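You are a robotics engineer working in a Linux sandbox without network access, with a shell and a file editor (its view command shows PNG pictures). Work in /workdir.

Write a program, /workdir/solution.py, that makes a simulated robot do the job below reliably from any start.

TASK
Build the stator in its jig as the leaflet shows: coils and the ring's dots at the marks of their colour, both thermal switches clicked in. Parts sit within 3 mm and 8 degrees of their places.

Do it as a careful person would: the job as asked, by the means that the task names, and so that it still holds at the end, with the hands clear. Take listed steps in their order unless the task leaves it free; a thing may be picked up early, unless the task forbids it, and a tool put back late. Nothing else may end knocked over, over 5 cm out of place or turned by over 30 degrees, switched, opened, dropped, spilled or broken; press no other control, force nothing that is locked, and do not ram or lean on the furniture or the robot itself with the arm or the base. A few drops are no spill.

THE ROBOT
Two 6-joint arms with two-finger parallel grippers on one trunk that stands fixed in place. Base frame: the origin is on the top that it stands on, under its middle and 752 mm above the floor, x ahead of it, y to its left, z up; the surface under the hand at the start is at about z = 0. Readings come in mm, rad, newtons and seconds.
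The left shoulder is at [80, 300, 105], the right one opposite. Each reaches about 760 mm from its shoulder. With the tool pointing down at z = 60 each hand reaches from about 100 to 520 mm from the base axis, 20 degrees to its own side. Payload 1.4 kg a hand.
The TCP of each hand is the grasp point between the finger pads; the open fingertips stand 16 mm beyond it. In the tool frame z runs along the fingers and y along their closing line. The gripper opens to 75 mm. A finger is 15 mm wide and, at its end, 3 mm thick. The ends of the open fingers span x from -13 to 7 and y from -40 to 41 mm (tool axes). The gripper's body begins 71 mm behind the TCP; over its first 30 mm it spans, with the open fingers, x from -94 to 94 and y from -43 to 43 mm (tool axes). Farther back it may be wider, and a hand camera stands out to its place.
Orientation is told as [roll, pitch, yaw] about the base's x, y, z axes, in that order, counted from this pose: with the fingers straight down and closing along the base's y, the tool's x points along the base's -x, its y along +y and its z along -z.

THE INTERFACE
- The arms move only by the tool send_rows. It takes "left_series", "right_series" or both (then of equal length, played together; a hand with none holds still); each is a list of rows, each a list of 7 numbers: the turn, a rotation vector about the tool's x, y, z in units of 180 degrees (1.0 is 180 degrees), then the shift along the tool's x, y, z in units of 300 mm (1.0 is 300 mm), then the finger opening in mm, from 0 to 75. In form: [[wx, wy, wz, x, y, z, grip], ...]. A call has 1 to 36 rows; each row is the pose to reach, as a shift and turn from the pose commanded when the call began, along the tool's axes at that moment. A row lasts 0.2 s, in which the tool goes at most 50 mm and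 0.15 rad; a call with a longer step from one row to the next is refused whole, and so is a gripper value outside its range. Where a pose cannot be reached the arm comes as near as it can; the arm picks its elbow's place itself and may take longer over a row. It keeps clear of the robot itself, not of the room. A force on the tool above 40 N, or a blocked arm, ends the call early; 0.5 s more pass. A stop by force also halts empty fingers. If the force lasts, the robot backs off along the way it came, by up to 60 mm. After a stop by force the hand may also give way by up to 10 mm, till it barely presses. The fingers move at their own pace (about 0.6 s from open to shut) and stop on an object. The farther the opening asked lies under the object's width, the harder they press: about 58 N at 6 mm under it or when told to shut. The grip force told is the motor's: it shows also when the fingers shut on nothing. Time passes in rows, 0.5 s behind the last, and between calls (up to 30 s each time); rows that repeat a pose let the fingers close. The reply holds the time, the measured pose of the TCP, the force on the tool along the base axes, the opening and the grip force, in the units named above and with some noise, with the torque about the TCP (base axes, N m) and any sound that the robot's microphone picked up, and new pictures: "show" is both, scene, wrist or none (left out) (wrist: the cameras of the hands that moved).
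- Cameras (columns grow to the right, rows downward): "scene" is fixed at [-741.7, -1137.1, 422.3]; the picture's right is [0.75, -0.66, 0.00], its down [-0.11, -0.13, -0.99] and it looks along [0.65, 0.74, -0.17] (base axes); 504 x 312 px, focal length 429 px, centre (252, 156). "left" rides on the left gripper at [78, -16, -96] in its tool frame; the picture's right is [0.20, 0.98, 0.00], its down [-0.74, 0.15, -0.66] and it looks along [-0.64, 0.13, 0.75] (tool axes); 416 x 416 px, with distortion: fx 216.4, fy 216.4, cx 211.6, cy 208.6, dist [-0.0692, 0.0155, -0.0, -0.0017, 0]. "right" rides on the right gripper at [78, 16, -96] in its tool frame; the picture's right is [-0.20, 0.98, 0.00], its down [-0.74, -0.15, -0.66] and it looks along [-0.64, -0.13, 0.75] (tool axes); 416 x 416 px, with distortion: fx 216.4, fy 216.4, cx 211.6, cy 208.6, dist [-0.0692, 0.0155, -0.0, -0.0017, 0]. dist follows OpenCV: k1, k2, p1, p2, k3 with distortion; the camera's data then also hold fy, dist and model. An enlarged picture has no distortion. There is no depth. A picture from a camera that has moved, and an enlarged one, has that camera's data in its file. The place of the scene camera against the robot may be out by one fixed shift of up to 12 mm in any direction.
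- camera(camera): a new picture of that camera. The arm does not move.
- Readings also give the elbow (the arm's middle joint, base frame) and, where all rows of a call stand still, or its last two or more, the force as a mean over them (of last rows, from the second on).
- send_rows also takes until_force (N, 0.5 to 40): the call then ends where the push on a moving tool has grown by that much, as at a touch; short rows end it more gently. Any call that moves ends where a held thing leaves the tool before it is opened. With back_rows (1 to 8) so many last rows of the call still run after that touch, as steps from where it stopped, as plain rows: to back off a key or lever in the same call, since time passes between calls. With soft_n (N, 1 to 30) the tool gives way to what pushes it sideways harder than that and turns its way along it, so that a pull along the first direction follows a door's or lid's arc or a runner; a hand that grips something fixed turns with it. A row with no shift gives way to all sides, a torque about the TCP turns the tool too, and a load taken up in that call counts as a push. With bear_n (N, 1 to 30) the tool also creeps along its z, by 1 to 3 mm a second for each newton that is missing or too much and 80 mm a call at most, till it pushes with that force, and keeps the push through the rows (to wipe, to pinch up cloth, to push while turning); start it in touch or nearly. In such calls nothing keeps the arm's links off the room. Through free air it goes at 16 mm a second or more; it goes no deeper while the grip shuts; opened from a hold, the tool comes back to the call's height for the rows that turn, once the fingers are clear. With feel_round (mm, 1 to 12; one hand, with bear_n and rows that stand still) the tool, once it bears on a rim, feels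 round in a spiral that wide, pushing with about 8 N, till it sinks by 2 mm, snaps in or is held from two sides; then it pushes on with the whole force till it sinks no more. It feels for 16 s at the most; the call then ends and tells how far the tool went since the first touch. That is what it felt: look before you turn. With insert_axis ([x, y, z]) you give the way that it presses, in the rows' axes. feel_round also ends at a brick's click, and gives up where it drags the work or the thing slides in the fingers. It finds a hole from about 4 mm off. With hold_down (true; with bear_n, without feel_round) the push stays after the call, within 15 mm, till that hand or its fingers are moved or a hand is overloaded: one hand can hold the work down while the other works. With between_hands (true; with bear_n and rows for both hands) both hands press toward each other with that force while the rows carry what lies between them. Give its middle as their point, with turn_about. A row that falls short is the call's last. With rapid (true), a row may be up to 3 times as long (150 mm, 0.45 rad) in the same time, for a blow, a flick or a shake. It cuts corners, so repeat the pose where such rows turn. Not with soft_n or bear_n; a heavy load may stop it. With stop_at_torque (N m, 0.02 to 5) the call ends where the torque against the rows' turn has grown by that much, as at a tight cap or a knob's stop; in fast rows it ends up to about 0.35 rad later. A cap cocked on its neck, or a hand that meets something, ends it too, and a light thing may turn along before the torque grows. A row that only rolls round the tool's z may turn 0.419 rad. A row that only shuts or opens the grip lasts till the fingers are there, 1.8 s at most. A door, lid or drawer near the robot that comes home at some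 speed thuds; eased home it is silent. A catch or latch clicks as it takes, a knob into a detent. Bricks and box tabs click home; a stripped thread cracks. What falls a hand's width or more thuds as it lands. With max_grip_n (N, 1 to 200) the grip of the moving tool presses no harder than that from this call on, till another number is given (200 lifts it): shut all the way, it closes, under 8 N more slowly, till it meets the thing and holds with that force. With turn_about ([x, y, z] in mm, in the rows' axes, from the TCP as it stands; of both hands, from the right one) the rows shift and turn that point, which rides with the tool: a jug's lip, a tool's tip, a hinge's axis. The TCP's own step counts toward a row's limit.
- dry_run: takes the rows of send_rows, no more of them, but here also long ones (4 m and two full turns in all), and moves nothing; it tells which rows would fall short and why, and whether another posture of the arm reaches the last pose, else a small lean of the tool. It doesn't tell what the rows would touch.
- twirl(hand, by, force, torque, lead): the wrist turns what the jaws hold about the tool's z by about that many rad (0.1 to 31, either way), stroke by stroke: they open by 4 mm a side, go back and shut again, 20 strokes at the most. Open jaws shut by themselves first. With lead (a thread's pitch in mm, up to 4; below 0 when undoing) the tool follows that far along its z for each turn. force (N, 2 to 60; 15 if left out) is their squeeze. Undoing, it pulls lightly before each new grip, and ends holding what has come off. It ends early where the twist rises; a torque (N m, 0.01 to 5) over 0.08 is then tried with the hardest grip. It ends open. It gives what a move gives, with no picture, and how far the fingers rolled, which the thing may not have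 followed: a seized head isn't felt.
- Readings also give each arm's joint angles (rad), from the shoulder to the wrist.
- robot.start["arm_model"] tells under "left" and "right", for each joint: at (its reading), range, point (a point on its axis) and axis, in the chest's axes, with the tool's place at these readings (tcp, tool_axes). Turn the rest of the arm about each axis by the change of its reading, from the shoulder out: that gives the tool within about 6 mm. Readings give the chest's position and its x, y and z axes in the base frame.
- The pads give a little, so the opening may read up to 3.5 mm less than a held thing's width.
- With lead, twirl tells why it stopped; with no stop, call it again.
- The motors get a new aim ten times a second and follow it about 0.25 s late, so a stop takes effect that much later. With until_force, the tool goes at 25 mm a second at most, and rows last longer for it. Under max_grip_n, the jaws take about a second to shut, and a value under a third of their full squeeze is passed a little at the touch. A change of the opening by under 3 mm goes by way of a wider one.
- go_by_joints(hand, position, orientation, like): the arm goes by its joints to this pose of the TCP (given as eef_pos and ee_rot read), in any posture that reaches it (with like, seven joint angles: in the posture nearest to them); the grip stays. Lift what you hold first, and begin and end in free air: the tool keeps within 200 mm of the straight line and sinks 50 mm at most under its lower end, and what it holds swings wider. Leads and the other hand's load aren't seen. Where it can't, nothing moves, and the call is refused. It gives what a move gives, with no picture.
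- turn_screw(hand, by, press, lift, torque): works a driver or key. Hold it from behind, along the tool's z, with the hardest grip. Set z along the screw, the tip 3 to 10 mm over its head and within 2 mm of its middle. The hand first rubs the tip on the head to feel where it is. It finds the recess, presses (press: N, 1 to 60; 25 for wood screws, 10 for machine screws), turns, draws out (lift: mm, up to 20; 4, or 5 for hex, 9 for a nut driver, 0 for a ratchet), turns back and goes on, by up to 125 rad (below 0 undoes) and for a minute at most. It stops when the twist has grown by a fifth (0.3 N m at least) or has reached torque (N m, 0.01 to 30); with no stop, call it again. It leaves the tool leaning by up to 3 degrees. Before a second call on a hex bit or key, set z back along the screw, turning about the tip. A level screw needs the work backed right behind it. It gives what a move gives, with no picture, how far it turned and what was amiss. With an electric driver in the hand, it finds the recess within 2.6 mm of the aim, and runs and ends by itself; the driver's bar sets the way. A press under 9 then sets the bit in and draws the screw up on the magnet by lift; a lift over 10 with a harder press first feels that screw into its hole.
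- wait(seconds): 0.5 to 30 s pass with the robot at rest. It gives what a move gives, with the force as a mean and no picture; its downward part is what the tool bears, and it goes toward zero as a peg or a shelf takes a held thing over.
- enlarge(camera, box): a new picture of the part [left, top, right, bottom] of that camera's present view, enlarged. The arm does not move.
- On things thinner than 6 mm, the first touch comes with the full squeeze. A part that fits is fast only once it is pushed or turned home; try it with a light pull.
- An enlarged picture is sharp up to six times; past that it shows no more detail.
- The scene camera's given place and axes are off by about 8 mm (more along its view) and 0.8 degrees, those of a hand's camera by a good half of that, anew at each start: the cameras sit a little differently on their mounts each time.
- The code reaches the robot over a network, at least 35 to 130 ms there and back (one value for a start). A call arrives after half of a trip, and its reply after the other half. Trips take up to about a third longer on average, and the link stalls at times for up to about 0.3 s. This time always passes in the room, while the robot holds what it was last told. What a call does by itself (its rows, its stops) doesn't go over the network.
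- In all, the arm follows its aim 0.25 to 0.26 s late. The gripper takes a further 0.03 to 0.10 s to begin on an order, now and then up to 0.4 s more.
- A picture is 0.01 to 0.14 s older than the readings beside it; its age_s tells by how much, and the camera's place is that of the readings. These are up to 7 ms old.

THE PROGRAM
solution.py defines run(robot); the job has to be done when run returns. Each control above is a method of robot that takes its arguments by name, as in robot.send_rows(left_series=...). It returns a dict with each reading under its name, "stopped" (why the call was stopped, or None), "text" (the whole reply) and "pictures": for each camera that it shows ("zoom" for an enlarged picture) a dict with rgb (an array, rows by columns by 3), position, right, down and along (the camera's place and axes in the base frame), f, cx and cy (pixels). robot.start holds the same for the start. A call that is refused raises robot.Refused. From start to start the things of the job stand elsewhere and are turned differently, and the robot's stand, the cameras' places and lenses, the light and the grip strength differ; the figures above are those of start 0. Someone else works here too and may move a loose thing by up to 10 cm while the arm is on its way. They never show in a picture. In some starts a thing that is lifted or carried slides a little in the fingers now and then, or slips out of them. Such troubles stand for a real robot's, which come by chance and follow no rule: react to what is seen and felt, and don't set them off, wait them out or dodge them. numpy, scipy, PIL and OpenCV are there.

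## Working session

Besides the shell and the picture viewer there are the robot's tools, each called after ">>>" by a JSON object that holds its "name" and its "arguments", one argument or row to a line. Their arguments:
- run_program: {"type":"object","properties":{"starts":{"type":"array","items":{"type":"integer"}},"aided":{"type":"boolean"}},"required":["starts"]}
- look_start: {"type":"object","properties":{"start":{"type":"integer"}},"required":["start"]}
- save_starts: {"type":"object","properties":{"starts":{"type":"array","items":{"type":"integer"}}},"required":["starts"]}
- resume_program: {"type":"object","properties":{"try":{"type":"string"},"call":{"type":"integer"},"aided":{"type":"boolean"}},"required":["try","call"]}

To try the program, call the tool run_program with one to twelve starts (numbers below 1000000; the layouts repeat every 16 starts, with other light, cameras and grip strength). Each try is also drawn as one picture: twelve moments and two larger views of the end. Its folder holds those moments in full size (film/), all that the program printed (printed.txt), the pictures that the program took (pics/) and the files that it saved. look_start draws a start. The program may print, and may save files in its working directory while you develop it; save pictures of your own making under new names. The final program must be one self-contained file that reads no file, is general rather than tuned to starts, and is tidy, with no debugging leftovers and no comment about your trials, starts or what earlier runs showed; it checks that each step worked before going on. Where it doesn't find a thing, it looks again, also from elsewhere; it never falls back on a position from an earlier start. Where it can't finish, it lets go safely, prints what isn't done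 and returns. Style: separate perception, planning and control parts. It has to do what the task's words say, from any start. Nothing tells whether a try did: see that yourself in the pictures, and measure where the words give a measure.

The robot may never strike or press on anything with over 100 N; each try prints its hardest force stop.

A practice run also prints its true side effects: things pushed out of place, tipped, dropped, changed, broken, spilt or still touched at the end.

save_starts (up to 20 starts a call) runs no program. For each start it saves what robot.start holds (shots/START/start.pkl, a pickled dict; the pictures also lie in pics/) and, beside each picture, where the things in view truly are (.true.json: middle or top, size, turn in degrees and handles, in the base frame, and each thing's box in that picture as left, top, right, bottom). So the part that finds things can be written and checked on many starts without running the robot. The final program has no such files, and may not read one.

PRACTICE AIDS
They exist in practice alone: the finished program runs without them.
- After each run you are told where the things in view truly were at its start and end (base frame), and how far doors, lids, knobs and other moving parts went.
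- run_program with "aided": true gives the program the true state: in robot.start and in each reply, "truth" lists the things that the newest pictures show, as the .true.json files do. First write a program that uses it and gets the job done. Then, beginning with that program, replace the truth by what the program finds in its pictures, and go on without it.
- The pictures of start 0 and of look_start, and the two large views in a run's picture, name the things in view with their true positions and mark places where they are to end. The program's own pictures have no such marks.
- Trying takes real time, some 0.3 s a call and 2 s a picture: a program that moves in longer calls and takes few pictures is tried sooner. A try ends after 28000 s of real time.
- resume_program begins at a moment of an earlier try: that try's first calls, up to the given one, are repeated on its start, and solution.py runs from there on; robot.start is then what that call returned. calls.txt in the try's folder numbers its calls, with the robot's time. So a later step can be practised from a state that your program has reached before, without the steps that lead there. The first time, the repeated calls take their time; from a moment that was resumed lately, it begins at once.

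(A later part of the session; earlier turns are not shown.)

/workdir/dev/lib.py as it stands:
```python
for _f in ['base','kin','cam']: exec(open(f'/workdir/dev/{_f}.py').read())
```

```bash
cd /workdir && ls && ls dev runs && wc -l dev/*.py
```

```text
dev
mont.py
pics
runs
shots
solution.py
start0
dev:
C0.pkl
Z.pkl
Z2.pkl
arm0.py
base.py
c0.py
cal0.pkl
cal16.pkl
cal32.pkl
cam.py
dots.py
e1.py
e2.py
e3.py
e4.py
e5.py
eng.py
ffit.py
fitkin.py
fitkin2.py
fitkin3.py
k.py
kin.py
lib.py
models.py
mont.py
pfit.py
t.py

runs:
002_start0
003_start14
004_start0
005_start0
005_start16
005_start32
006_start0
007_start0
008_start0
008_start5
   21 dev/arm0.py
   40 dev/base.py
   12 dev/c0.py
   21 dev/cam.py
   58 dev/dots.py
   23 dev/e1.py
   24 dev/e2.py
   42 dev/e3.py
   23 dev/e4.py
   25 dev/e5.py
   75 dev/eng.py
   37 dev/ffit.py
   42 dev/fitkin.py
   31 dev/fitkin2.py
   47 dev/fitkin3.py
   31 dev/k.py
   34 dev/kin.py
    1 dev/lib.py
   43 dev/models.py
   14 dev/mont.py
   37 dev/pfit.py
    9 dev/t.py
  690 total
```

```bash
cd /workdir && cat dev/base.py dev/kin.py dev/cam.py dev/arm0.py dev/c0.py dev/e5.py
```

```text
import numpy as np, time, pickle, os
from scipy.spatial.transform import Rotation as Rot
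R0=np.diag([-1.,1,-1])
def T_(R,p):
    T=np.eye(4);T[:3,:3]=R;T[:3,3]=p;return T
def pose(p,rpy): return T_(Rot.from_euler('xyz',rpy).as_matrix()@R0,p)
def rpy(T): return Rot.from_matrix(T[:3,:3]@R0).as_euler('xyz')
def inv(T): return T_(T[:3,:3].T,-T[:3,:3].T@T[:3,3])
class Log:
    def __init__(s,robot): s.r=robot; s.start=robot.start; s.log=[('start',{},robot.start,0,{})]; s.Refused=robot.Refused; s.extra={}
    def __getattr__(s,n):
        def f(**k):
            t=time.time(); r=getattr(s.r,n)(**k); s.log.append((n,k,r,time.time()-t,dict(s.extra))); return r
        return f
    def save(s): pickle.dump(s.log,open('log.pkl','wb'))
class Arm:
    def __init__(s,robot,side):
        s.robot=robot;s.side=side;s.r=robot.start;s.cmd=s.read();s.grip=75
    def read(s): return pose(s.r[s.side+'_eef_pos'],s.r[s.side+'_ee_rot'])
    def q(s): return np.delete(s.r[s.side+'_joint angles'],2)
    def rows(s,Ts,grips=None,**k):
        rows=[]
        for i,T in enumerate(Ts):
            D=inv(s.cmd)@T
            rows.append([*(Rot.from_matrix(D[:3,:3]).as_rotvec()/np.pi).tolist(),*(D[:3,3]/300).tolist(),float(s.grip if grips is None else grips[i])])
        s.robot.extra={'side':s.side,'cmd':Ts[-1]}
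        s.r=s.robot.send_rows(**{s.side+'_series':rows},**k); s.cmd=Ts[-1]
        if grips is not None: s.grip=grips[-1]
        if s.r['stopped']: print('STOP',s.r['stopped'])
        return s.r
    def move(s,T,v=40,w=0.12,hold=1,**k):
        D=inv(s.cmd)@T; rv=Rot.from_matrix(D[:3,:3]).as_rotvec()
        n=int(max(1,np.ceil(max(np.linalg.norm(D[:3,3])/v,np.linalg.norm(rv)/w))))
        Ts=[s.cmd@T_(Rot.from_rotvec(rv*i/n).as_matrix(),D[:3,3]*i/n) for i in range(1,n+1)]+[T]*hold
        while len(Ts)>36: s.rows(Ts[:36]);Ts=Ts[36:]
        return s.rows(Ts,**k)
    def joints(s,T):
        s.robot.extra={'side':s.side,'cmd':T}
        s.r=s.robot.go_by_joints(hand=s.side,position=T[:3,3].tolist(),orientation=rpy(T).tolist()); s.cmd=T; return s.r
np.set_printoptions(precision=3,suppress=True,linewidth=200)
SIGN={'left':1.,'right':-1.}
LO=np.array([-2.583,-1.535,0.035,-1.535,0.035,-2.059]);HI=np.array([3.019,2.059,3.054,1.535,3.106,2.059])
QREF=np.array([0,0,np.pi/2,np.pi/2,np.pi/2,0])
def axes(side):
    s=SIGN[side]
    P=np.array([[60,300*s,64],[80,300*s,105],[80,300*s,369],[325,300*s,429],[325,300*s,355],[325,300*s,319.7]],float)
    A=np.array([[0,0,-s],[0,1,0],[0,1,0],[0,1,0],[s,0,0],[0,0,s]],float)
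    return P,A,T_(R0,[281,300*s,188.75])
def rot(a,t):
    K=np.array([[0,-a[2],a[1]],[a[2],0,-a[0]],[-a[1],a[0],0]])
    return np.eye(3)+np.sin(t)*K+(1-np.cos(t))*K@K
def fk(side,q,full=False):
    P,A,T0=axes(side);M=np.eye(4);Ms=[];Pw=[];Aw=[]
    for p,a,t in zip(P,A,q-QREF):
        Pw.append(M[:3,:3]@p+M[:3,3]);Aw.append(M[:3,:3]@a)
        R=rot(a,t);M=M@T_(R,p-R@p);Ms.append(M)
    return (M@T0,np.array(Pw),np.array(Aw),Ms) if full else M@T0
def ik(side,T):
    s=SIGN[side];R=T[:3,:3]
    W=T[:3,3]+R@[-44,0,-166.25]-[60,300*s,105]
    az=np.arctan2(W[1],W[0]);q1=-s*az
    if q1<LO[0]:q1+=2*np.pi
    Rl=rot([0,0,1],-az)@R;z=Rl[:,2]
    b=np.arcsin(np.clip(z[1],-1,1));pitch=np.arctan2(-z[0],-z[2])
    x=(rot([0,1,0],pitch)@rot([1,0,0],b)).T@Rl[:,0]
    roll=np.arctan2(-x[1],-x[0])
    r=np.hypot(W[0],W[1])-20+74*np.sin(pitch);h=W[2]+74*np.cos(pitch)
    a,c=264.,np.hypot(245,60);d=np.hypot(r,h)
    if d>a+c-0.5: return None
    e=np.arccos(np.clip((d*d-a*a-c*c)/(2*a*c),-1,1))
    q2=np.arctan2(r,h)-np.arctan2(c*np.sin(e),a+c*np.cos(e))
    q3=e+np.arctan2(60,245)
    return np.array([q1,q2,q3,pitch+np.pi-q2-q3,np.pi/2+s*b,s*roll])
def ok(q,m=0.03): return q is not None and (q>LO+m).all() and (q<HI-m).all()
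import cv2
class View:
    def __init__(s,p):
        s.rgb=p['rgb'];s.f=p['f'];s.c=np.array([p['cx'],p['cy']])-0.5
        s.dist=np.array(p.get('dist',np.zeros(5)),float)
        R=np.array([p['right'],p['down'],p['along']]).T;u,_,v=np.linalg.svd(R)
        s.T=T_(u@v,p['position']);s.K=np.array([[s.f,0,s.c[0]],[0,s.f,s.c[1]],[0,0,1]])
    def px(s,P):
        x=P[...,0]/P[...,2];y=P[...,1]/P[...,2];r2=x*x+y*y;k1,k2,p1,p2,k3=s.dist
        g=1+r2*(k1+r2*(k2+r2*k3))
        return np.stack([x*g+2*p1*x*y+p2*(r2+2*x*x),y*g+p1*(r2+2*y*y)+2*p2*x*y],-1)*s.f+s.c
    def ray(s,uv):
        uv=np.asarray(uv,float)
        n=cv2.undistortPointsIter(uv.reshape(-1,1,2),s.K,s.dist,None,None,(3,30,1e-6)).reshape(uv.shape)
        return np.concatenate([n,np.ones(uv.shape[:-1]+(1,))],-1)
def app(T,P): return np.asarray(P)@T[:3,:3].T+T[:3,3]
def onplane(v,T,uv,z):
    d=v.ray(uv)@T[:3,:3].T
    return T[:3,3]+d*((z-T[2,3])/d[...,2:])
def se3(x): return T_(Rot.from_rotvec(x[3:]).as_matrix(),x[:3])
def log3(T): return np.r_[T[:3,3],Rot.from_matrix(T[:3,:3]).as_rotvec()]
class JArm(Arm):
    def __init__(s,robot,side):
        super().__init__(robot,side); s.qc=ik(side,s.cmd); s.joints(s.cmd)
    def qread(s): return ik(s.side,s.read())
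    def qmove(s,q,hold=1,v=35,w=0.12,grip=None,**k):
        n=1
        while True:
            Ts=[fk(s.side,s.qc+(q-s.qc)*i/n) for i in range(n+1)]
            D=[log3(inv(a)@b) for a,b in zip(Ts,Ts[1:])]
            if max(np.linalg.norm(d[:3]) for d in D)<v and max(np.linalg.norm(d[3:]) for d in D)<w: break
            n+=1
        Ts=Ts[1:]+[Ts[-1]]*hold
        if grip is not None: s.grip=grip
        while len(Ts)>36: s.rows(Ts[:36]);Ts=Ts[36:]
        s.rows(Ts,**k); s.qc=q.copy()
        if 'reach' in s.r['text']: print('REACH',[l for l in s.r['text'].split('\n') if 'reach' in l])
    def to(s,T,**k): s.qmove(ik(s.side,T),**k)
def run(robot):
    robot=Log(robot)
    try: go(robot)
    finally: robot.save()
def grav(side,q):
    T,P,A,M=fk(side,q,True)
    com=[(P[1]+P[2])/2,(P[2]+P[3])/2,P[3],app(T,[-40,0,-110])];m=[1.47,0.98,0.8,0.9];first=[1,2,3,5]
    return np.array([sum(mm*9.81e-3*np.cross(c-P[j],[0,0,-1])@A[j] for c,mm,f in zip(com,m,first) if f>=j) for j in range(6)])
C0=pickle.load(open('/workdir/dev/C0.pkl','rb'))
def B0(s):
    p=T_(np.eye(3),[60,300*SIGN[s],64]);return p@se3(C0[s]['base'])@inv(p)
def true_tool(s,q,e=0): c=C0[s];return B0(s)@fk(s,q+c['off']+c['k']*grav(s,q)+c['b']*np.tanh(e*400))
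def mount(s): return se3(C0[s]['M'])@se3(C0[s]['mount'])
def true_ik(s,T):
    q=ik(s,inv(B0(s))@T)
    return None if q is None else q-C0[s]['off']-C0[s]['k']*grav(s,q)
def go(robot):
    rng=np.random.default_rng(1);out=[]
    A=JArm(robot,'left')
    DB=np.radians([.4,.65,.65,.45,.5,.48])
    def play(Q,**k): A.rows([fk('left',q) for q in Q],**k);A.qc=Q[-1].copy()
    def rec(tag,qt):
        out.append((tag,qt,A.qc.copy(),A.qread(),A.read()[:3,3]-fk('left',qt)[:3,3]))
    for base in [pose([330,60,120],[0,0,-.7]),pose([300,-40,110],[0,0,-2.])]:
      A.to(base)
      for i in range(8):
        for mode in ['ff','dith','dith2','slow']:
            T=base.copy();T[:3,3]+=rng.uniform(-4,4,3);qt=ik('left',T)
            if mode=='ff':
                for it in range(3):
                    e=qt-A.qread();play([qt+DB*np.sign(e)*(abs(e)>0.0007)]*2);rec('ff%d'%it,qt)
            if mode=='slow':
                q0=A.qread();e=qt-q0;play([q0+e*t+DB*np.sign(e) for t in np.linspace(0,1,7)]);rec('slow',qt)
            if mode=='dith':
                play([qt+DB*a*(-1)**k for k,a in enumerate(np.linspace(3,0.6,12))]+[qt]);rec('dith',qt)
            if mode=='dith2':
                play([qt+DB*a*(-1)**k for k,a in enumerate(np.linspace(2,0.7,8)) for _ in range(2)]+[qt]);rec('dith2',qt)
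    pickle.dump(out,open('out.pkl','wb'))
    for tag in ['ff0','ff1','ff2','slow','dith','dith2']:
        O=[o for o in out if o[0]==tag];E=np.array([o[4] for o in O]);Q=np.degrees([o[3]-o[1] for o in O])
        print(tag,E.mean(0).round(2),E.std(0).round(2),Q.mean(0).round(2),Q.std(0).round(2))
```

```bash
cd /workdir && cat dev/eng.py dev/models.py dev/dots.py
```

```text
from scipy.spatial import ConvexHull
PAINT={'table':(150,136,112),'plate':(46,47,52),'red':(170,36,42),'yellow':(200,160,36),'blue':(38,62,160),'white':(205,200,190),
 'steel':(84,84,84),'iron':(66,64,62),'copper':(105,46,20),'brass':(120,95,40),'green':(56,122,92),'black':(52,50,50),'orange':(205,88,36),'tin':(112,100,84),'finger':(70,70,76)}
NAMES=list(PAINT);ALBEDO=np.array([PAINT[n] for n in NAMES],float)
def prism(poly,z0,z1): return np.array([[x,y,z] for z in (z0,z1) for x,y in poly],float)
def box(x0,x1,y0,y1,z0,z1): return prism([(x0,y0),(x1,y0),(x1,y1),(x0,y1)],z0,z1)
def circle(r,n=24,x=0,y=0): a=np.arange(n)*2*np.pi/n;return np.c_[x+r*np.cos(a),y+r*np.sin(a)]
def turned(V,deg): return V@rot([0,0,1],np.radians(deg)).T
class Body:
    """solids: (vertices, paint, spacing of edge samples or 0)"""
    def __init__(s,solids):
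        s.solids=[];idx=[];N=[];s.V=np.vstack([v for v,_,_ in solids]);o=0
        for V,paint,step in solids:
            h=ConvexHull(V);eq=h.equations[np.unique(h.equations.round(5)+0.,axis=0,return_index=True)[1]]
            c=V.mean(0);s.solids.append((eq,NAMES.index(paint),c,np.linalg.norm(V-c,axis=1).max()))
            on=abs(V@eq[:,:3].T+eq[:,3])<2e-3;flat=np.ptp(V[:,2])<0.2
            for i,j in zip(*np.nonzero(np.triu(on.astype(int)@on.T==2,1))) if step else ():
                L=np.linalg.norm(V[i]-V[j])
                if L<0.8 or flat and V[i,2]<V[:,2].max(): continue
                n=max(1,int(round(L/step)))
                for t in (np.arange(n)+0.5)/n: idx.append((o+i,o+j,t,len(s.solids)-1));N.append(eq[on[i]&on[j],:3])
            o+=len(V)
        s.idx=np.array(idx).reshape(-1,4);s.N=np.array(N).reshape(-1,2,3);s.P,s.D=s.samples(s.V)
        s.centre=(s.V.min(0)+s.V.max(0))/2;s.radius=np.linalg.norm(s.V-s.centre,axis=1).max()
    def samples(s,V):
        a,b,t=V[s.idx[:,0].astype(int)],V[s.idx[:,1].astype(int)],s.idx[:,2:3]
        return a+(b-a)*t,(b-a)/np.linalg.norm(b-a,axis=1)[:,None]
def cast(scene,o,D,floor=0.):
    """rays from o along unit D: distance, paint, normal, item"""
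    t=np.where(D[:,2]<-1e-3,(floor-o[2])/np.minimum(D[:,2],-1e-3),1e4);paint=np.zeros(len(D),int);nrm=np.tile([0.,0,1],(len(D),1));item=np.full(len(D),-1)
    for k,(body,T) in enumerate(scene):
        ob=(o-T[:3,3])@T[:3,:3];Db=D@T[:3,:3];c=body.centre-ob
        near=np.nonzero(Db@c>np.sqrt(max(c@c-body.radius**2,0))-1e4*(c@c<body.radius**2))[0]
        if not len(near): continue
        Dn=Db[near]
        for eq,p,c,r in body.solids:
            c=c-ob;I=near[Dn@c>np.sqrt(c@c-r*r)] if c@c>r*r else near
            if not len(I): continue
            den=Db[I]@eq[:,:3].T;den[den==0]=1e-12;tt=-(eq[:,:3]@ob+eq[:,3])/den
            ent=np.where(den<0,tt,-1e9);f=ent.argmax(1);t0=ent.max(1)
            hit=(t0<np.where(den>0,tt,1e9).min(1))&(t0>0)&(t0<t[I]);I=I[hit]
            t[I]=t0[hit];paint[I]=p;nrm[I]=eq[f[hit],:3]@T[:3,:3].T;item[I]=k
    return t,paint,nrm,item
def unit(v): return v/np.linalg.norm(v,axis=-1,keepdims=True)
def shade(paint,nrm): return ALBEDO[paint]*(0.76+0.24*nrm[...,2:])
def edges(v,C,scene,k,floor=0.,side=1.0,mincon=12):
    body,T=scene[k];P=app(T,body.P);o=C[:3,3];W=inv(C);X=app(W,P);ray=P-o
    I=np.nonzero((X[:,2]>20)&(np.hypot(X[:,0],X[:,1])<1.6*X[:,2])&(np.einsum('nij,nj->ni',body.N,ray@T[:3,:3]).min(1)<0))[0]
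    u=v.px(X[I]);keep=((u>4)&(u<np.array(v.rgb.shape[1::-1])-5)).all(1);I=I[keep];u=u[keep]
    Dw=body.D[I]@T[:3,:3].T;dist=np.linalg.norm(ray[I],axis=1);d=ray[I]/dist[:,None];m=np.cross(d,Dw);sin=np.linalg.norm(m,axis=1);m=m/np.maximum(sin,1e-6)[:,None]
    n=len(I);e=side/v.f
    t,paint,nrm,item=cast(scene,o,np.vstack([d,unit(d+m*e),unit(d-m*e)]),floor)
    col=shade(paint,nrm);a,b=col[n:2*n],col[2*n:]
    tan=v.px(app(W,P[I]+0.1*Dw))-u;nn=unit(np.c_[tan[:,1],-tan[:,0]]+1e-12);nn*=np.sign(((v.px(app(W,P[I]+0.1*m))-u)*nn).sum(1))[:,None]
    good=(t[:n]>dist-0.3)&(sin>0.25)&(np.linalg.norm(a-b,axis=1)>mincon)
    return dict(I=I[good],u=u[good],n=nn[good],a=a[good],b=b[good],pa=paint[n:2*n][good],pb=paint[2*n:][good],ia=item[n:2*n][good],ib=item[2*n:][good])
def search(v,E,R):
    st=0.5;k=int(np.ceil(R/st));s=np.arange(-k-6,k+7)*st;n=E['n'];tn=np.c_[-n[:,1],n[:,0]]
    im=v.rgb.astype(np.float32);pr=0
    for w in (-1,0,1):
        xy=(E['u'][:,None]+tn[:,None]*w+n[:,None]*s[None,:,None]).astype(np.float32)
        pr=pr+cv2.remap(im,xy[...,0],xy[...,1],cv2.INTER_LINEAR,borderMode=cv2.BORDER_REPLICATE)/3
    x=np.arange(-4,5);ker=x*np.exp(-x*x/5.);ker/=abs(ker).sum()/2
    G=sum(w*pr[:,4+i:pr.shape[1]-4+i] for i,w in zip(x,ker));s=s[4:-4]
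    g=np.einsum('nsc,nc->ns',G,unit(E['a']-E['b']));cos=g/(np.linalg.norm(G,axis=2)+1e-6)
    peak=(g[:,1:-1]>=g[:,:-2])&(g[:,1:-1]>g[:,2:])&(cos[:,1:-1]>0.5)
    sc=np.where(peak,np.maximum(g[:,1:-1],0)*cos[:,1:-1]*np.exp(-0.5*(s[1:-1]/R)**2*1.5),0);j=sc.argmax(1)+1;r=np.arange(len(j))
    a,b,c=g[r,j-1],g[r,j],g[r,j+1];off=s[j]+st*np.clip(0.5*(a-c)/np.minimum(a-2*b+c,-1e-6),-1,1)
    return off,np.where(sc.max(1)>0,np.maximum(b,0),0)
def draw(v,C,scene,ks,floor=0.,scale=1,gain=1.):
    im=cv2.resize(np.clip(v.rgb[...,::-1]*gain,0,255).astype(np.uint8),None,fx=scale,fy=scale,interpolation=cv2.INTER_CUBIC)
    for k in ks:
        E=edges(v,C,scene,k,floor)
        for u in E['u']: cv2.circle(im,tuple((((u+0.5)*scale-0.5)*16).round().astype(int).tolist()),14,(0,255,0),-1,cv2.LINE_AA,4)
    return im
DOTS=['red','yellow','blue']*2
def jig(p):
    S=[(box(-p['px'],p['px'],-p['py'],p['py'],-p['pt'],0),'plate',4)]
    for k in range(6):
        S.append((turned(prism(circle(7.5,24,72),0,0.05),60*k),DOTS[k],2))
        S.append((turned(box(p['r0'],p['r1'],-p['rw'],p['rw'],0,p['rh']),60*k+30),'iron',2))
    for k in (60,180,300):
        c=p['bc'];S.append((turned(np.vstack([box(p['b0'],p['b1'],-p['bw'],p['bw'],0,p['bh']-c),box(p['b0']+p['bx'],p['b1']-p['bx'],-p['bw']+p['bx'],p['bw']-p['bx'],p['bh'],p['bh'])[:4]]),k),'white',2))
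    S.append((np.vstack([prism(circle(p['mr'],32),0,p['mh']-p['mc']),prism(circle(p['mr']-p['mx'],32),p['mh'],p['mh'])[:32]]),'steel',3))
    return S
PJ=dict(px=82,py=82,pt=8,r0=44.5,r1=51,rw=4.5,rh=7,b0=51.7,b1=60,bw=16,bh=20,bc=2,bx=2,mr=17.5,mh=38,mc=2,mx=2)
def yoke(p):
    S=[];t=np.tan(np.pi/6);a,A,h=p['a'],p['A'],p['h'];yc=(p['c']-A*np.cos(np.pi/6))*2
    for k in range(6):
        for s in (1,-1):
            S.append((turned(prism([(a,s*p['w0']),(p['d'],s*p['w1']),(p['d'],s*p['d']*t),(a,s*a*t)],0,h),60*k),'iron',2))
        S.append((turned(prism([(p['d'],-p['d']*t),(p['c']*np.cos(np.pi/6),-p['c']/2),(A,-yc),(A,yc),(p['c']*np.cos(np.pi/6),p['c']/2),(p['d'],p['d']*t)],0,h),60*k),'iron',2))
    return S
PY=dict(a=40,A=51,h=28,c=55,d=46,w0=4.2,w1=6.4)
def coil(p,col='yellow'):
    tz=lambda x0,y0,x1,y1,z0,z1:prism([(x0,-y0),(x1,-y1),(x1,y1),(x0,y0)],z0,z1)
    r=p['rr']
    W=np.vstack([tz(p['c0'],p['cy0'],p['c1'],p['cy1'],r,p['ch']-r),tz(p['c0'],p['cy0']-r,p['c1'],p['cy1']-r,0,p['ch'])])
    return [(W,'copper',1.5),(box(p['c1'],p['f1'],-p['fw'],p['fw'],p['fz0'],p['fz1']),col,1.5),
      (tz(p['f1'],p['dw0'],p['d1'],p['dw1'],p['z0'],p['z1']),'iron',1.2),(tz(p['s0'],p['sw0'],p['c0'],p['sw1'],p['sz0'],p['sz1']),'iron',1.5),
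      (box(-p['tl'],p['tl'],-p['tw'],p['tw'],p['ch'],p['th']),col,1),(box(p['b0'],p['b1'],-p['bw'],p['bw'],p['th'],63),'brass',1)]
PC=dict(rr=2,c0=-6.5,cy0=9,c1=10,cy1=19.5,ch=44,f1=10.6,fw=18,fz0=1.5,fz1=42.5,dw0=3.5,d1=16,dw1=5.8,z0=8,z1=36,s0=-10,sw0=8,sw1=9,sz0=8,sz1=36,tl=8.5,tw=6,th=57,b0=-1.5,b1=6,bw=0.9)
def ring(p):
    S=[];o=circle(p['R'],48);i=circle(p['r'],48)
    for k in range(48): S.append((prism([i[k],o[k],o[k-1],i[k-1]],p['z0'],p['h']),'green',3))
    for k in range(6): S.append((turned(prism(circle(p['dr'],20,p['dR']),p['h'],p['h']+0.05),60*k),DOTS[k],1.5))
    for k in (90,270):
        x,a,b,c,d,h,H=p['sx'],p['ix'],p['iy'],p['ox'],p['oy'],p['h'],p['H']
        for B in (box(x-c,x-a,-d,d,h,H),box(x+a,x+c,-d,d,h,H),box(x-a,x+a,b,d,h,H),box(x-a,x+a,-d,-b,h,H)): S.append((turned(B,k),'black',1.5))
    return S
PR=dict(R=41,r=14,z0=7,h=14,dr=5,dR=33,sx=28.5,ix=4.5,iy=8.6,ox=7.5,oy=11.6,H=24)
def switch(p): return [(box(-p['a'],p['a'],-p['b'],p['b'],0,p['m']),'tin',1),(box(-p['c'],p['c'],-p['d'],p['d'],p['m'],p['h']),'orange',1)]
PS=dict(a=8,b=4,c=8,d=4,m=12,h=24)
def rack(p):
    S=[(box(-p['a'],p['a'],-p['b'],p['b'],0,p['t']),'plate',3),(box(-p['c'],p['c'],-p['d'],p['d'],p['t'],p['h']),'plate',3)]
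    for k in range(6): S.append((box(-p['wa'],p['wa'],-90+36*k-p['wb'],-90+36*k+p['wb'],4,p['wh']),'white',1.5))
    return S
PK=dict(a=22,b=125,t=4,c=17,d=105,h=20,wa=12,wb=2.5,wh=62)
exec(open('/workdir/dev/lib.py').read())
from scipy.optimize import least_squares
from scipy.ndimage import map_coordinates, gaussian_filter1d
RD=72.;RR=7.
COL=np.array([[1,-.5,-.5],[.5,.5,-1],[-.5,-.5,1]])
def blobs(v):
    hsv=cv2.cvtColor(v.rgb,cv2.COLOR_RGB2HSV);out=[]
    for nm,m in [(0,(hsv[...,0]<5)|(hsv[...,0]>168)),(1,(hsv[...,0]>18)&(hsv[...,0]<34)),(2,(hsv[...,0]>100)&(hsv[...,0]<125))]:
        n_,lab,st,ce=cv2.connectedComponentsWithStats((m&(hsv[...,1]>130)&(hsv[...,2]>60)).astype(np.uint8))
        for i in range(1,n_):
            if st[i,4]>25: out.append((nm,ce[i],st[i,4]))
    return out
# jig frame: dot k at angle 60k, colours r,y,b ccw
DP=np.array([[RD*np.cos(k*np.pi/3),RD*np.sin(k*np.pi/3),0] for k in range(6)])
def edgepts(v,T,R,rr=RR):
    a=np.arange(24)*np.pi/12;c=np.c_[np.cos(a),np.sin(a),0*a];out=[]
    im=v.rgb.astype(float)
    for k in range(6):
        P=DP[k]+rr*c;u=v.px(app(T,P));t=v.px(app(T,P+0.1*np.c_[-c[:,1],c[:,0],0*a]))-u
        n=np.c_[t[:,1],-t[:,0]];n/=np.linalg.norm(n,axis=1)[:,None]
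        n*=np.sign(((u-u.mean(0))*n).sum(1))[:,None]
        s=np.arange(-R-2,R+2.01,0.25);xy=u[:,None]+n[:,None]*s[None,:,None]
        pr=np.stack([map_coordinates(im[...,j],[xy[...,1],xy[...,0]],order=1,cval=np.nan) for j in range(3)],-1)
        g=-gaussian_filter1d(pr@COL[k%3],3,axis=1,order=1)
        for i in range(24):
            if np.isnan(g[i]).any(): continue
            j=8+np.argmax(g[i,8:-8])
            if g[i,j]<3 or pr[i,min(j+8,len(s)-1)].max()>110: continue
            d=0.5*(g[i,j-1]-g[i,j+1])/(g[i,j-1]-2*g[i,j]+g[i,j+1]-1e-9)
            out.append((k,*c[i],*(u[i]+n[i]*(s[j]+0.25*np.clip(d,-1,1))),*n[i]))
    return np.array(out)
def resid(v,T,E,rr): return ((v.px(app(T,DP[E[:,0].astype(int)]+rr*E[:,1:4]))-E[:,4:6])*E[:,6:8]).sum(1)
def fitjig(v,J):
    T=inv(v.T)@J;B=blobs(v);obj=[];img=[]
    for k in range(6):
        c=[(np.linalg.norm(onplane(v,v.T,b[1],8)-app(J,DP[k])),b[1]) for b in B if b[0]==k%3]
        c=sorted(c,key=lambda x:x[0])
        if c and c[0][0]<30: obj.append(DP[k]);img.append(c[0][1])
    if len(obj)<4: return None
    obj=np.array(obj);img=np.array(img)
    r=least_squares(lambda x:np.r_[(v.px(app(T@se3(x),obj))-img).ravel(),x[3:]*10],np.zeros(6),loss='soft_l1');T=T@se3(r.x);rr=RR
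    for R in [4,2,2]:
        E=edgepts(v,T,R*v.f/216,rr)
        r=least_squares(lambda x:resid(v,T@se3(x[:6]),E,x[6]),np.r_[np.zeros(6),rr],loss='cauchy',f_scale=0.3,x_scale=[1,1,1,.01,.01,.01,1]);T=T@se3(r.x[:6]);rr=r.x[6]
    H=r.jac[:,:6].T@r.jac[:,:6]
    return T,rr,np.median(abs(r.fun)),len(E),H
if __name__=='__main__':
  for st in [0,16,32]:
    log=pickle.load(open(f'runs/005_start{st}/log.pkl','rb'));D=[]
    J=T_(rot([0,0,1],np.radians(88)),[327,55,8])
    for n,k,r,t,x in log[1:]:
        if r.get('pictures'):
            v=View(list(r['pictures'].values())[0]);f=fitjig(v,J)
            if n=='send_rows': last=r
            if f: D.append(dict(n=n,side=x['side'],cmd=x['cmd'],Tc=v.T,T=f[0],rr=f[1],res=f[2],N=f[3],H=f[4],read=pose(last[x['side']+'_eef_pos'],last[x['side']+'_ee_rot']),F=last[x['side']+'_contact_force']))
    pickle.dump(D,open(f'dev/cal{st}.pkl','wb'))
    print(st,len(D),np.median([d['rr'] for d in D]),np.median([d['res'] for d in D]),np.median([d['N'] for d in D]))
    print(np.array([log3(inv(a['T'])@b['T'])*[1,1,1,57.3,57.3,57.3] for a,b in zip(D,D[1:]) if b['n']=='enlarge'])[:6])
```

View /workdir/start0/pics/000_scene.png

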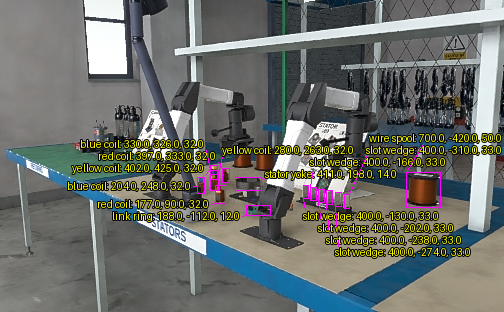

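```bash
cd /workdir && ls runs/006_start0 runs/006_start0/pics runs/007_start0 runs/007_start0/pics | head -120; cat dev/fitkin3.py dev/ffit.py; cat shots/0/pics/000_left.true.json | head -c 1500
```

```text
runs/006_start0:
calls.txt
film
film.png
log.pkl
pics
printed.txt
solution.py

runs/006_start0/pics:
000_left.json
000_left.png
000_right.json
000_right.png
000_scene.json
000_scene.png
003_left.json
003_left.png
004_zoom.json
004_zoom.png
005_left.json
005_left.png
007_zoom.json
007_zoom.png
008_left.json
008_left.png
009_zoom.json
009_zoom.png
010_left.json
010_left.png
011_zoom.json
011_zoom.png
017_zoom.json
017_zoom.png
022_zoom.json
022_zoom.png
027_zoom.json
027_zoom.png
031_zoom.json
031_zoom.png
036_zoom.json
036_zoom.png
042_zoom.json
042_zoom.png
047_zoom.json
047_zoom.png
052_zoom.json
052_zoom.png
056_zoom.json
056_zoom.png
061_zoom.json
061_zoom.png
066_zoom.json
066_zoom.png
071_zoom.json
071_zoom.png
076_zoom.json
076_zoom.png
080_zoom.json
080_zoom.png
083_zoom.json
083_zoom.png
088_zoom.json
088_zoom.png
092_zoom.json
092_zoom.png
097_zoom.json
097_zoom.png
104_right.json
104_right.png
105_zoom.json
105_zoom.png
106_right.json
106_right.png
108_zoom.json
108_zoom.png
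109_right.json
109_right.png
110_zoom.json
110_zoom.png
111_right.json
111_right.png
112_zoom.json
112_zoom.png
117_zoom.json
117_zoom.png
121_zoom.json
121_zoom.png
126_zoom.json
126_zoom.png
130_zoom.json
130_zoom.png
135_zoom.json
135_zoom.png
139_zoom.json
139_zoom.png
144_zoom.json
144_zoom.png
149_zoom.json
149_zoom.png
154_zoom.json
154_zoom.png
158_zoom.json
158_zoom.png
163_zoom.json
163_zoom.png
167_zoom.json
167_zoom.png
171_zoom.json
171_zoom.png
176_zoom.json
176_zoom.png
180_zoom.json
180_zoom.png

runs/007_start0:
calls.txt
film
film.png
log.pkl
exec(open('/workdir/dev/fitkin.py').read().split("def fit(")[0])
def skew(a): return np.array([[0,-a[2],a[1]],[a[2],0,-a[0]],[-a[1],a[0],0]])
def chain(side,q,X,mount):
    # X: 6x6 perturbation before each joint (in ref axes at joint point)
    P,A,T0=axes(side);M=np.eye(4);F=[]
    for p,a,t,x in zip(P,A,q-QREF,X):
        Mp=M@T_(np.eye(3),p)@se3(x);F.append(Mp)
        M=Mp@T_(rot(a,t),np.zeros(3))@T_(np.eye(3),-p)
    C=M@T0@se3(MOUNT[side])@se3(mount);F.append(C)
    return C,F,A
def fit(D,feats,geo,pri=None,verbose=True):
    nf=len(feats);n1=42+6*nf;x=np.zeros(4+2*n1)
    for d in D: d['X']=np.array([f(d) for f in feats])
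    P=np.r_[[1e-3]*4,np.tile(np.r_[0.1/np.maximum(np.ravel(geo),1e-7),[.02]*3,[10]*3,np.repeat(pri or [2]*nf,6)],2)]
    W=np.array([1,1,1,57.3*2,57.3*2,57.3*3])
    for it in range(4):
        J=T_(rot([0,0,1],np.radians(88)+x[3]),[335+x[0],30+x[1],8+x[2]]);A=[];b=[]
        for d in D:
            o=4+(d['side']=='right')*n1;a=x[o:o+n1];q=d['q']+(a[42:].reshape(nf,6)*d['X']).sum(0)
            C,F,Ax=chain(d['side'],q,a[:36].reshape(6,6),a[36:42]);X=C@d['T']
            e=np.r_[X[:3,3]-J[:3,3],Rot.from_matrix(X[:3,:3]@J[:3,:3].T).as_rotvec()]
            M=np.zeros((6,len(x)));M[:3,:3]=-np.eye(3);M[5,3]=-1;Jq=np.zeros((6,6))
            for j,f in enumerate(F):
                R=f[:3,:3];c=o+6*j
                M[:3,c:c+3]=R;M[:3,c+3:c+6]=-skew(X[:3,3]-f[:3,3])@R;M[3:,c+3:c+6]=R
                if j<6: Jq[:,j]=M[:,c+3:c+6]@Ax[j]
            M[:,o+42:o+n1]=np.hstack([Jq*f for f in d['X']]);d['Jq']=Jq
            A.append(M*W[:,None]);b.append(e*W)
        x=x-np.linalg.lstsq(np.vstack(A+[np.diag(P)]),np.r_[np.concatenate(b),P*x],rcond=None)[0]
    E=np.array(b)/W*[1,1,1,57.3,57.3,57.3];print('jig',x[:4],'rms',E.std(0))
    if verbose:
      for i,s in enumerate(SIGN):
        a=x[4+i*n1:4+(i+1)*n1];G=a[:42].reshape(7,6)*[1,1,1,57.3,57.3,57.3];print(' ',s);print(G[abs(G).max(1)>0.005]);print(np.degrees(a[42:].reshape(nf,6)))
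    return E,x
one=lambda d:np.ones(6);g=lambda d:d['g'];se=lambda d:np.tanh(d['e']*400);sg=lambda d:np.sign(d['g'].round(6))
np.set_printoptions(precision=2)
if __name__=='__main__':
  for st in [0,16,32]:
    D=load(st)
    geo=np.zeros((6,6));geo[0]=[2,2,2,.01,.01,0]
    fit(D,[one,g,se],geo,pri=[2,30,30],verbose=st==0)
    geo[1:,:3]=1
    fit(D,[one,g,se],geo,pri=[2,30,30],verbose=False)
    geo[1:,3:]=.003
    fit(D,[one,g,se],geo,pri=[2,30,30],verbose=st==0)
    fit(D,[one,g,se,sg],geo,pri=[2,30,30,30],verbose=False)
    fit(D,[one,g,se,lambda d:np.sin(d['q']),lambda d:np.cos(d['q'])],geo,pri=[2,30,30,10,10],verbose=False)
exec(open('/workdir/dev/pfit.py').read().split("if __name__")[0]);exec(open('/workdir/dev/c0.py').read())
Z2=pickle.load(open('dev/Z2.pkl','rb'))
def fingers(p,w):
    S=[]
    lv=[(p['z0'],p['a0'],p['b0'],p['t0'],p['i0']),(p['z1'],p['a1'],p['b1'],p['t1'],p['i1']),(p['z2'],p['a2'],p['b2'],p['t2'],p['i2'])]
    for s in (1,-1):
        for lo,hi in zip(lv,lv[1:]):
            V=np.array([[x,s*(w/2+y),z] for z,a,b,t,i in (lo,hi) for x,y in ((a,i),(b,i),(b,t),(a,t))])
            S.append((V,'finger',1.5))
    return S
PF=dict(z0=16,a0=-7,b0=5,t0=3,i0=0,z1=-10,a1=-22,b1=6,t1=8,i1=0,z2=-55,a2=-55,b2=8,t2=28,i2=0)
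log=pickle.load(open('runs/006_start0/log.pkl','rb'));shots=[]
for i,(n,k,r,t,x) in enumerate(log):
    if n=='enlarge' and x['tag'].startswith('finger') and x['tag']!='finger0':
        s=x['side'];shots.append((View(r['pictures']['zoom']),mount(s),log[i-1][2][s+'_width'],int(s=='right')))
print([s[2] for s in shots])
for z,x in Z2['hand']: shots.append((View(z),inv(x['tool'])@x['C'],x['w'],2))
p=dict(PF);keys=[k for k in p if k not in('z2',)];nk=len(keys);X=np.zeros((3,6));sig=np.array([[1,1,1,.003,.003,.005]]*2+[[.5,.5,.5,.002,.002,.005]])
Up=T_(R0,[0,0,300])
for it,R in enumerate([15,15,12,10,8,6,5,4,3,3,2,2]):
    A=[];b=[];W=[];n=nk+18
    for v,C,w,g_ in shots:
        B=Body(fingers(p,w));dP=[]
        for k in keys: q=dict(p);q[k]+=0.01;dP.append((B.samples(np.vstack([s[0] for s in fingers(q,w)]))[0]-B.P)/0.01)
        dP=np.array(dP);Ti=se3(X[g_]);E=edges(v,Up@C,[(B,Up@Ti)],0);m=(E['pa']==0)|(E['pb']==0);m&=B.P[E['I'],2]>-45;E={k:a[m] for k,a in E.items()}
        off,g=search(v,E,R);Pm=B.P[E['I']];M=inv(C)@Ti
        gr=np.stack([((v.px(app(M,Pm+d*0.01))-E['u'])*E['n']).sum(1)/0.01 for d in np.eye(3)],1)
        a=np.zeros((len(Pm),n));a[:,:nk]=np.einsum('knc,nc->nk',dP[:,E['I']],gr);a[:,nk+6*g_:nk+6*g_+6]=np.c_[gr,np.cross(Pm,gr)]
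        A.append(a);b.append(off);W.append(np.minimum(g/15,1))
    A=np.vstack(A);b=np.concatenate(b);W=np.concatenate(W);x=np.zeros(n)
    pr=np.r_[np.full(nk,1/4),1/sig.ravel()]*3;x0=np.r_[[p[k]-PF[k] for k in keys],X.ravel()]
    for c in (R/2,R/3,R/4,R/5,R/5):
        w=W/(1+((b-A@x)/c)**2);H=(A*w[:,None]).T@A+np.diag(pr**2);x=np.linalg.solve(H,(A*w[:,None]).T@b-pr**2*x0)
    for k,d in zip(keys,x): p[k]+=d
    X+=x[nk:].reshape(-1,6)
print(np.median(abs(b-A@x)[W>.5]),{k:round(float(v),2) for k,v in p.items()});print(X*[1,1,1,57.3,57.3,57.3])
mont([draw(v,Up@C,[(Body(fingers(p,w)),Up@se3(X[g_]))],[0],gain=1.3) for v,C,w,g_ in [shots[i] for i in (0,2,4,5,6,7,8,9)]],'pics/m.png',4,1)
{"time_s": 0.0, "things": [{"name": "stator yoke", "centre": [411.0, 198.0, 14.0], "size": [102.0, 110.0, 28.0], "yaw": -94.0, "tilt": 0, "foot_top_z": [0.0, 28.0], "box": [34, 47, 168, 177]}, {"name": "red coil", "centre": [177.0, 90.0, 32.0], "size": [26.0, 39.0, 63.0], "yaw": 35.0, "tilt": 0, "foot_top_z": [0.0, 63.0]}, {"name": "slot wedge", "centre": [400.0, -130.0, 33.0], "size": [24.0, 5.0, 58.0], "yaw": 0.0, "tilt": 0, "foot_top_z": [4.0, 62.0]}, {"name": "yellow coil", "centre": [402.0, 425.0, 32.0], "size": [26.0, 39.0, 63.0], "yaw": 76.0, "tilt": 0, "foot_top_z": [0.0, 63.0], "box": [313, 146, 362, 194]}, {"name": "slot wedge", "centre": [400.0, -166.0, 33.0], "size": [24.0, 5.0, 58.0], "yaw": 0.0, "tilt": 0, "foot_top_z": [4.0, 62.0]}, {"name": "blue coil", "centre": [204.0, 248.0, 32.0], "size": [26.0, 39.0, 63.0], "yaw": 138.0, "tilt": 0, "foot_top_z": [0.0, 63.0]}, {"name": "slot wedge", "centre": [400.0, -202.0, 33.0], "size": [24.0, 5.0, 58.0], "yaw": 0.0, "tilt": 0, "foot_top_z": [4.0, 62.0]}, {"name": "red coil", "centre": [397.0, 333.0, 32.0], "size": [26.0, 39.0, 63.0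], "yaw": -31.0, "tilt": 0, "foot_top_z": [0.0, 63.0], "box": [231, 119, 273, 169]}, {"name": "slot wedge", "centre": [400.0, -238.0, 33.0], "size": [24.0, 5.0, 58.0], "yaw": 0.0, "tilt": 0, "foot_top_z": [4.0, 62.0]}, {"name": "yellow coil", "centre": [280.0, 263.0, 32.0], "size": [26.0, 39.0, 63.0], "yaw": -1.0, "tilt": 0, "foot_top_z": [0.0, 63.0]}, {"name": "slot wedge", "centre": [400.0,
```

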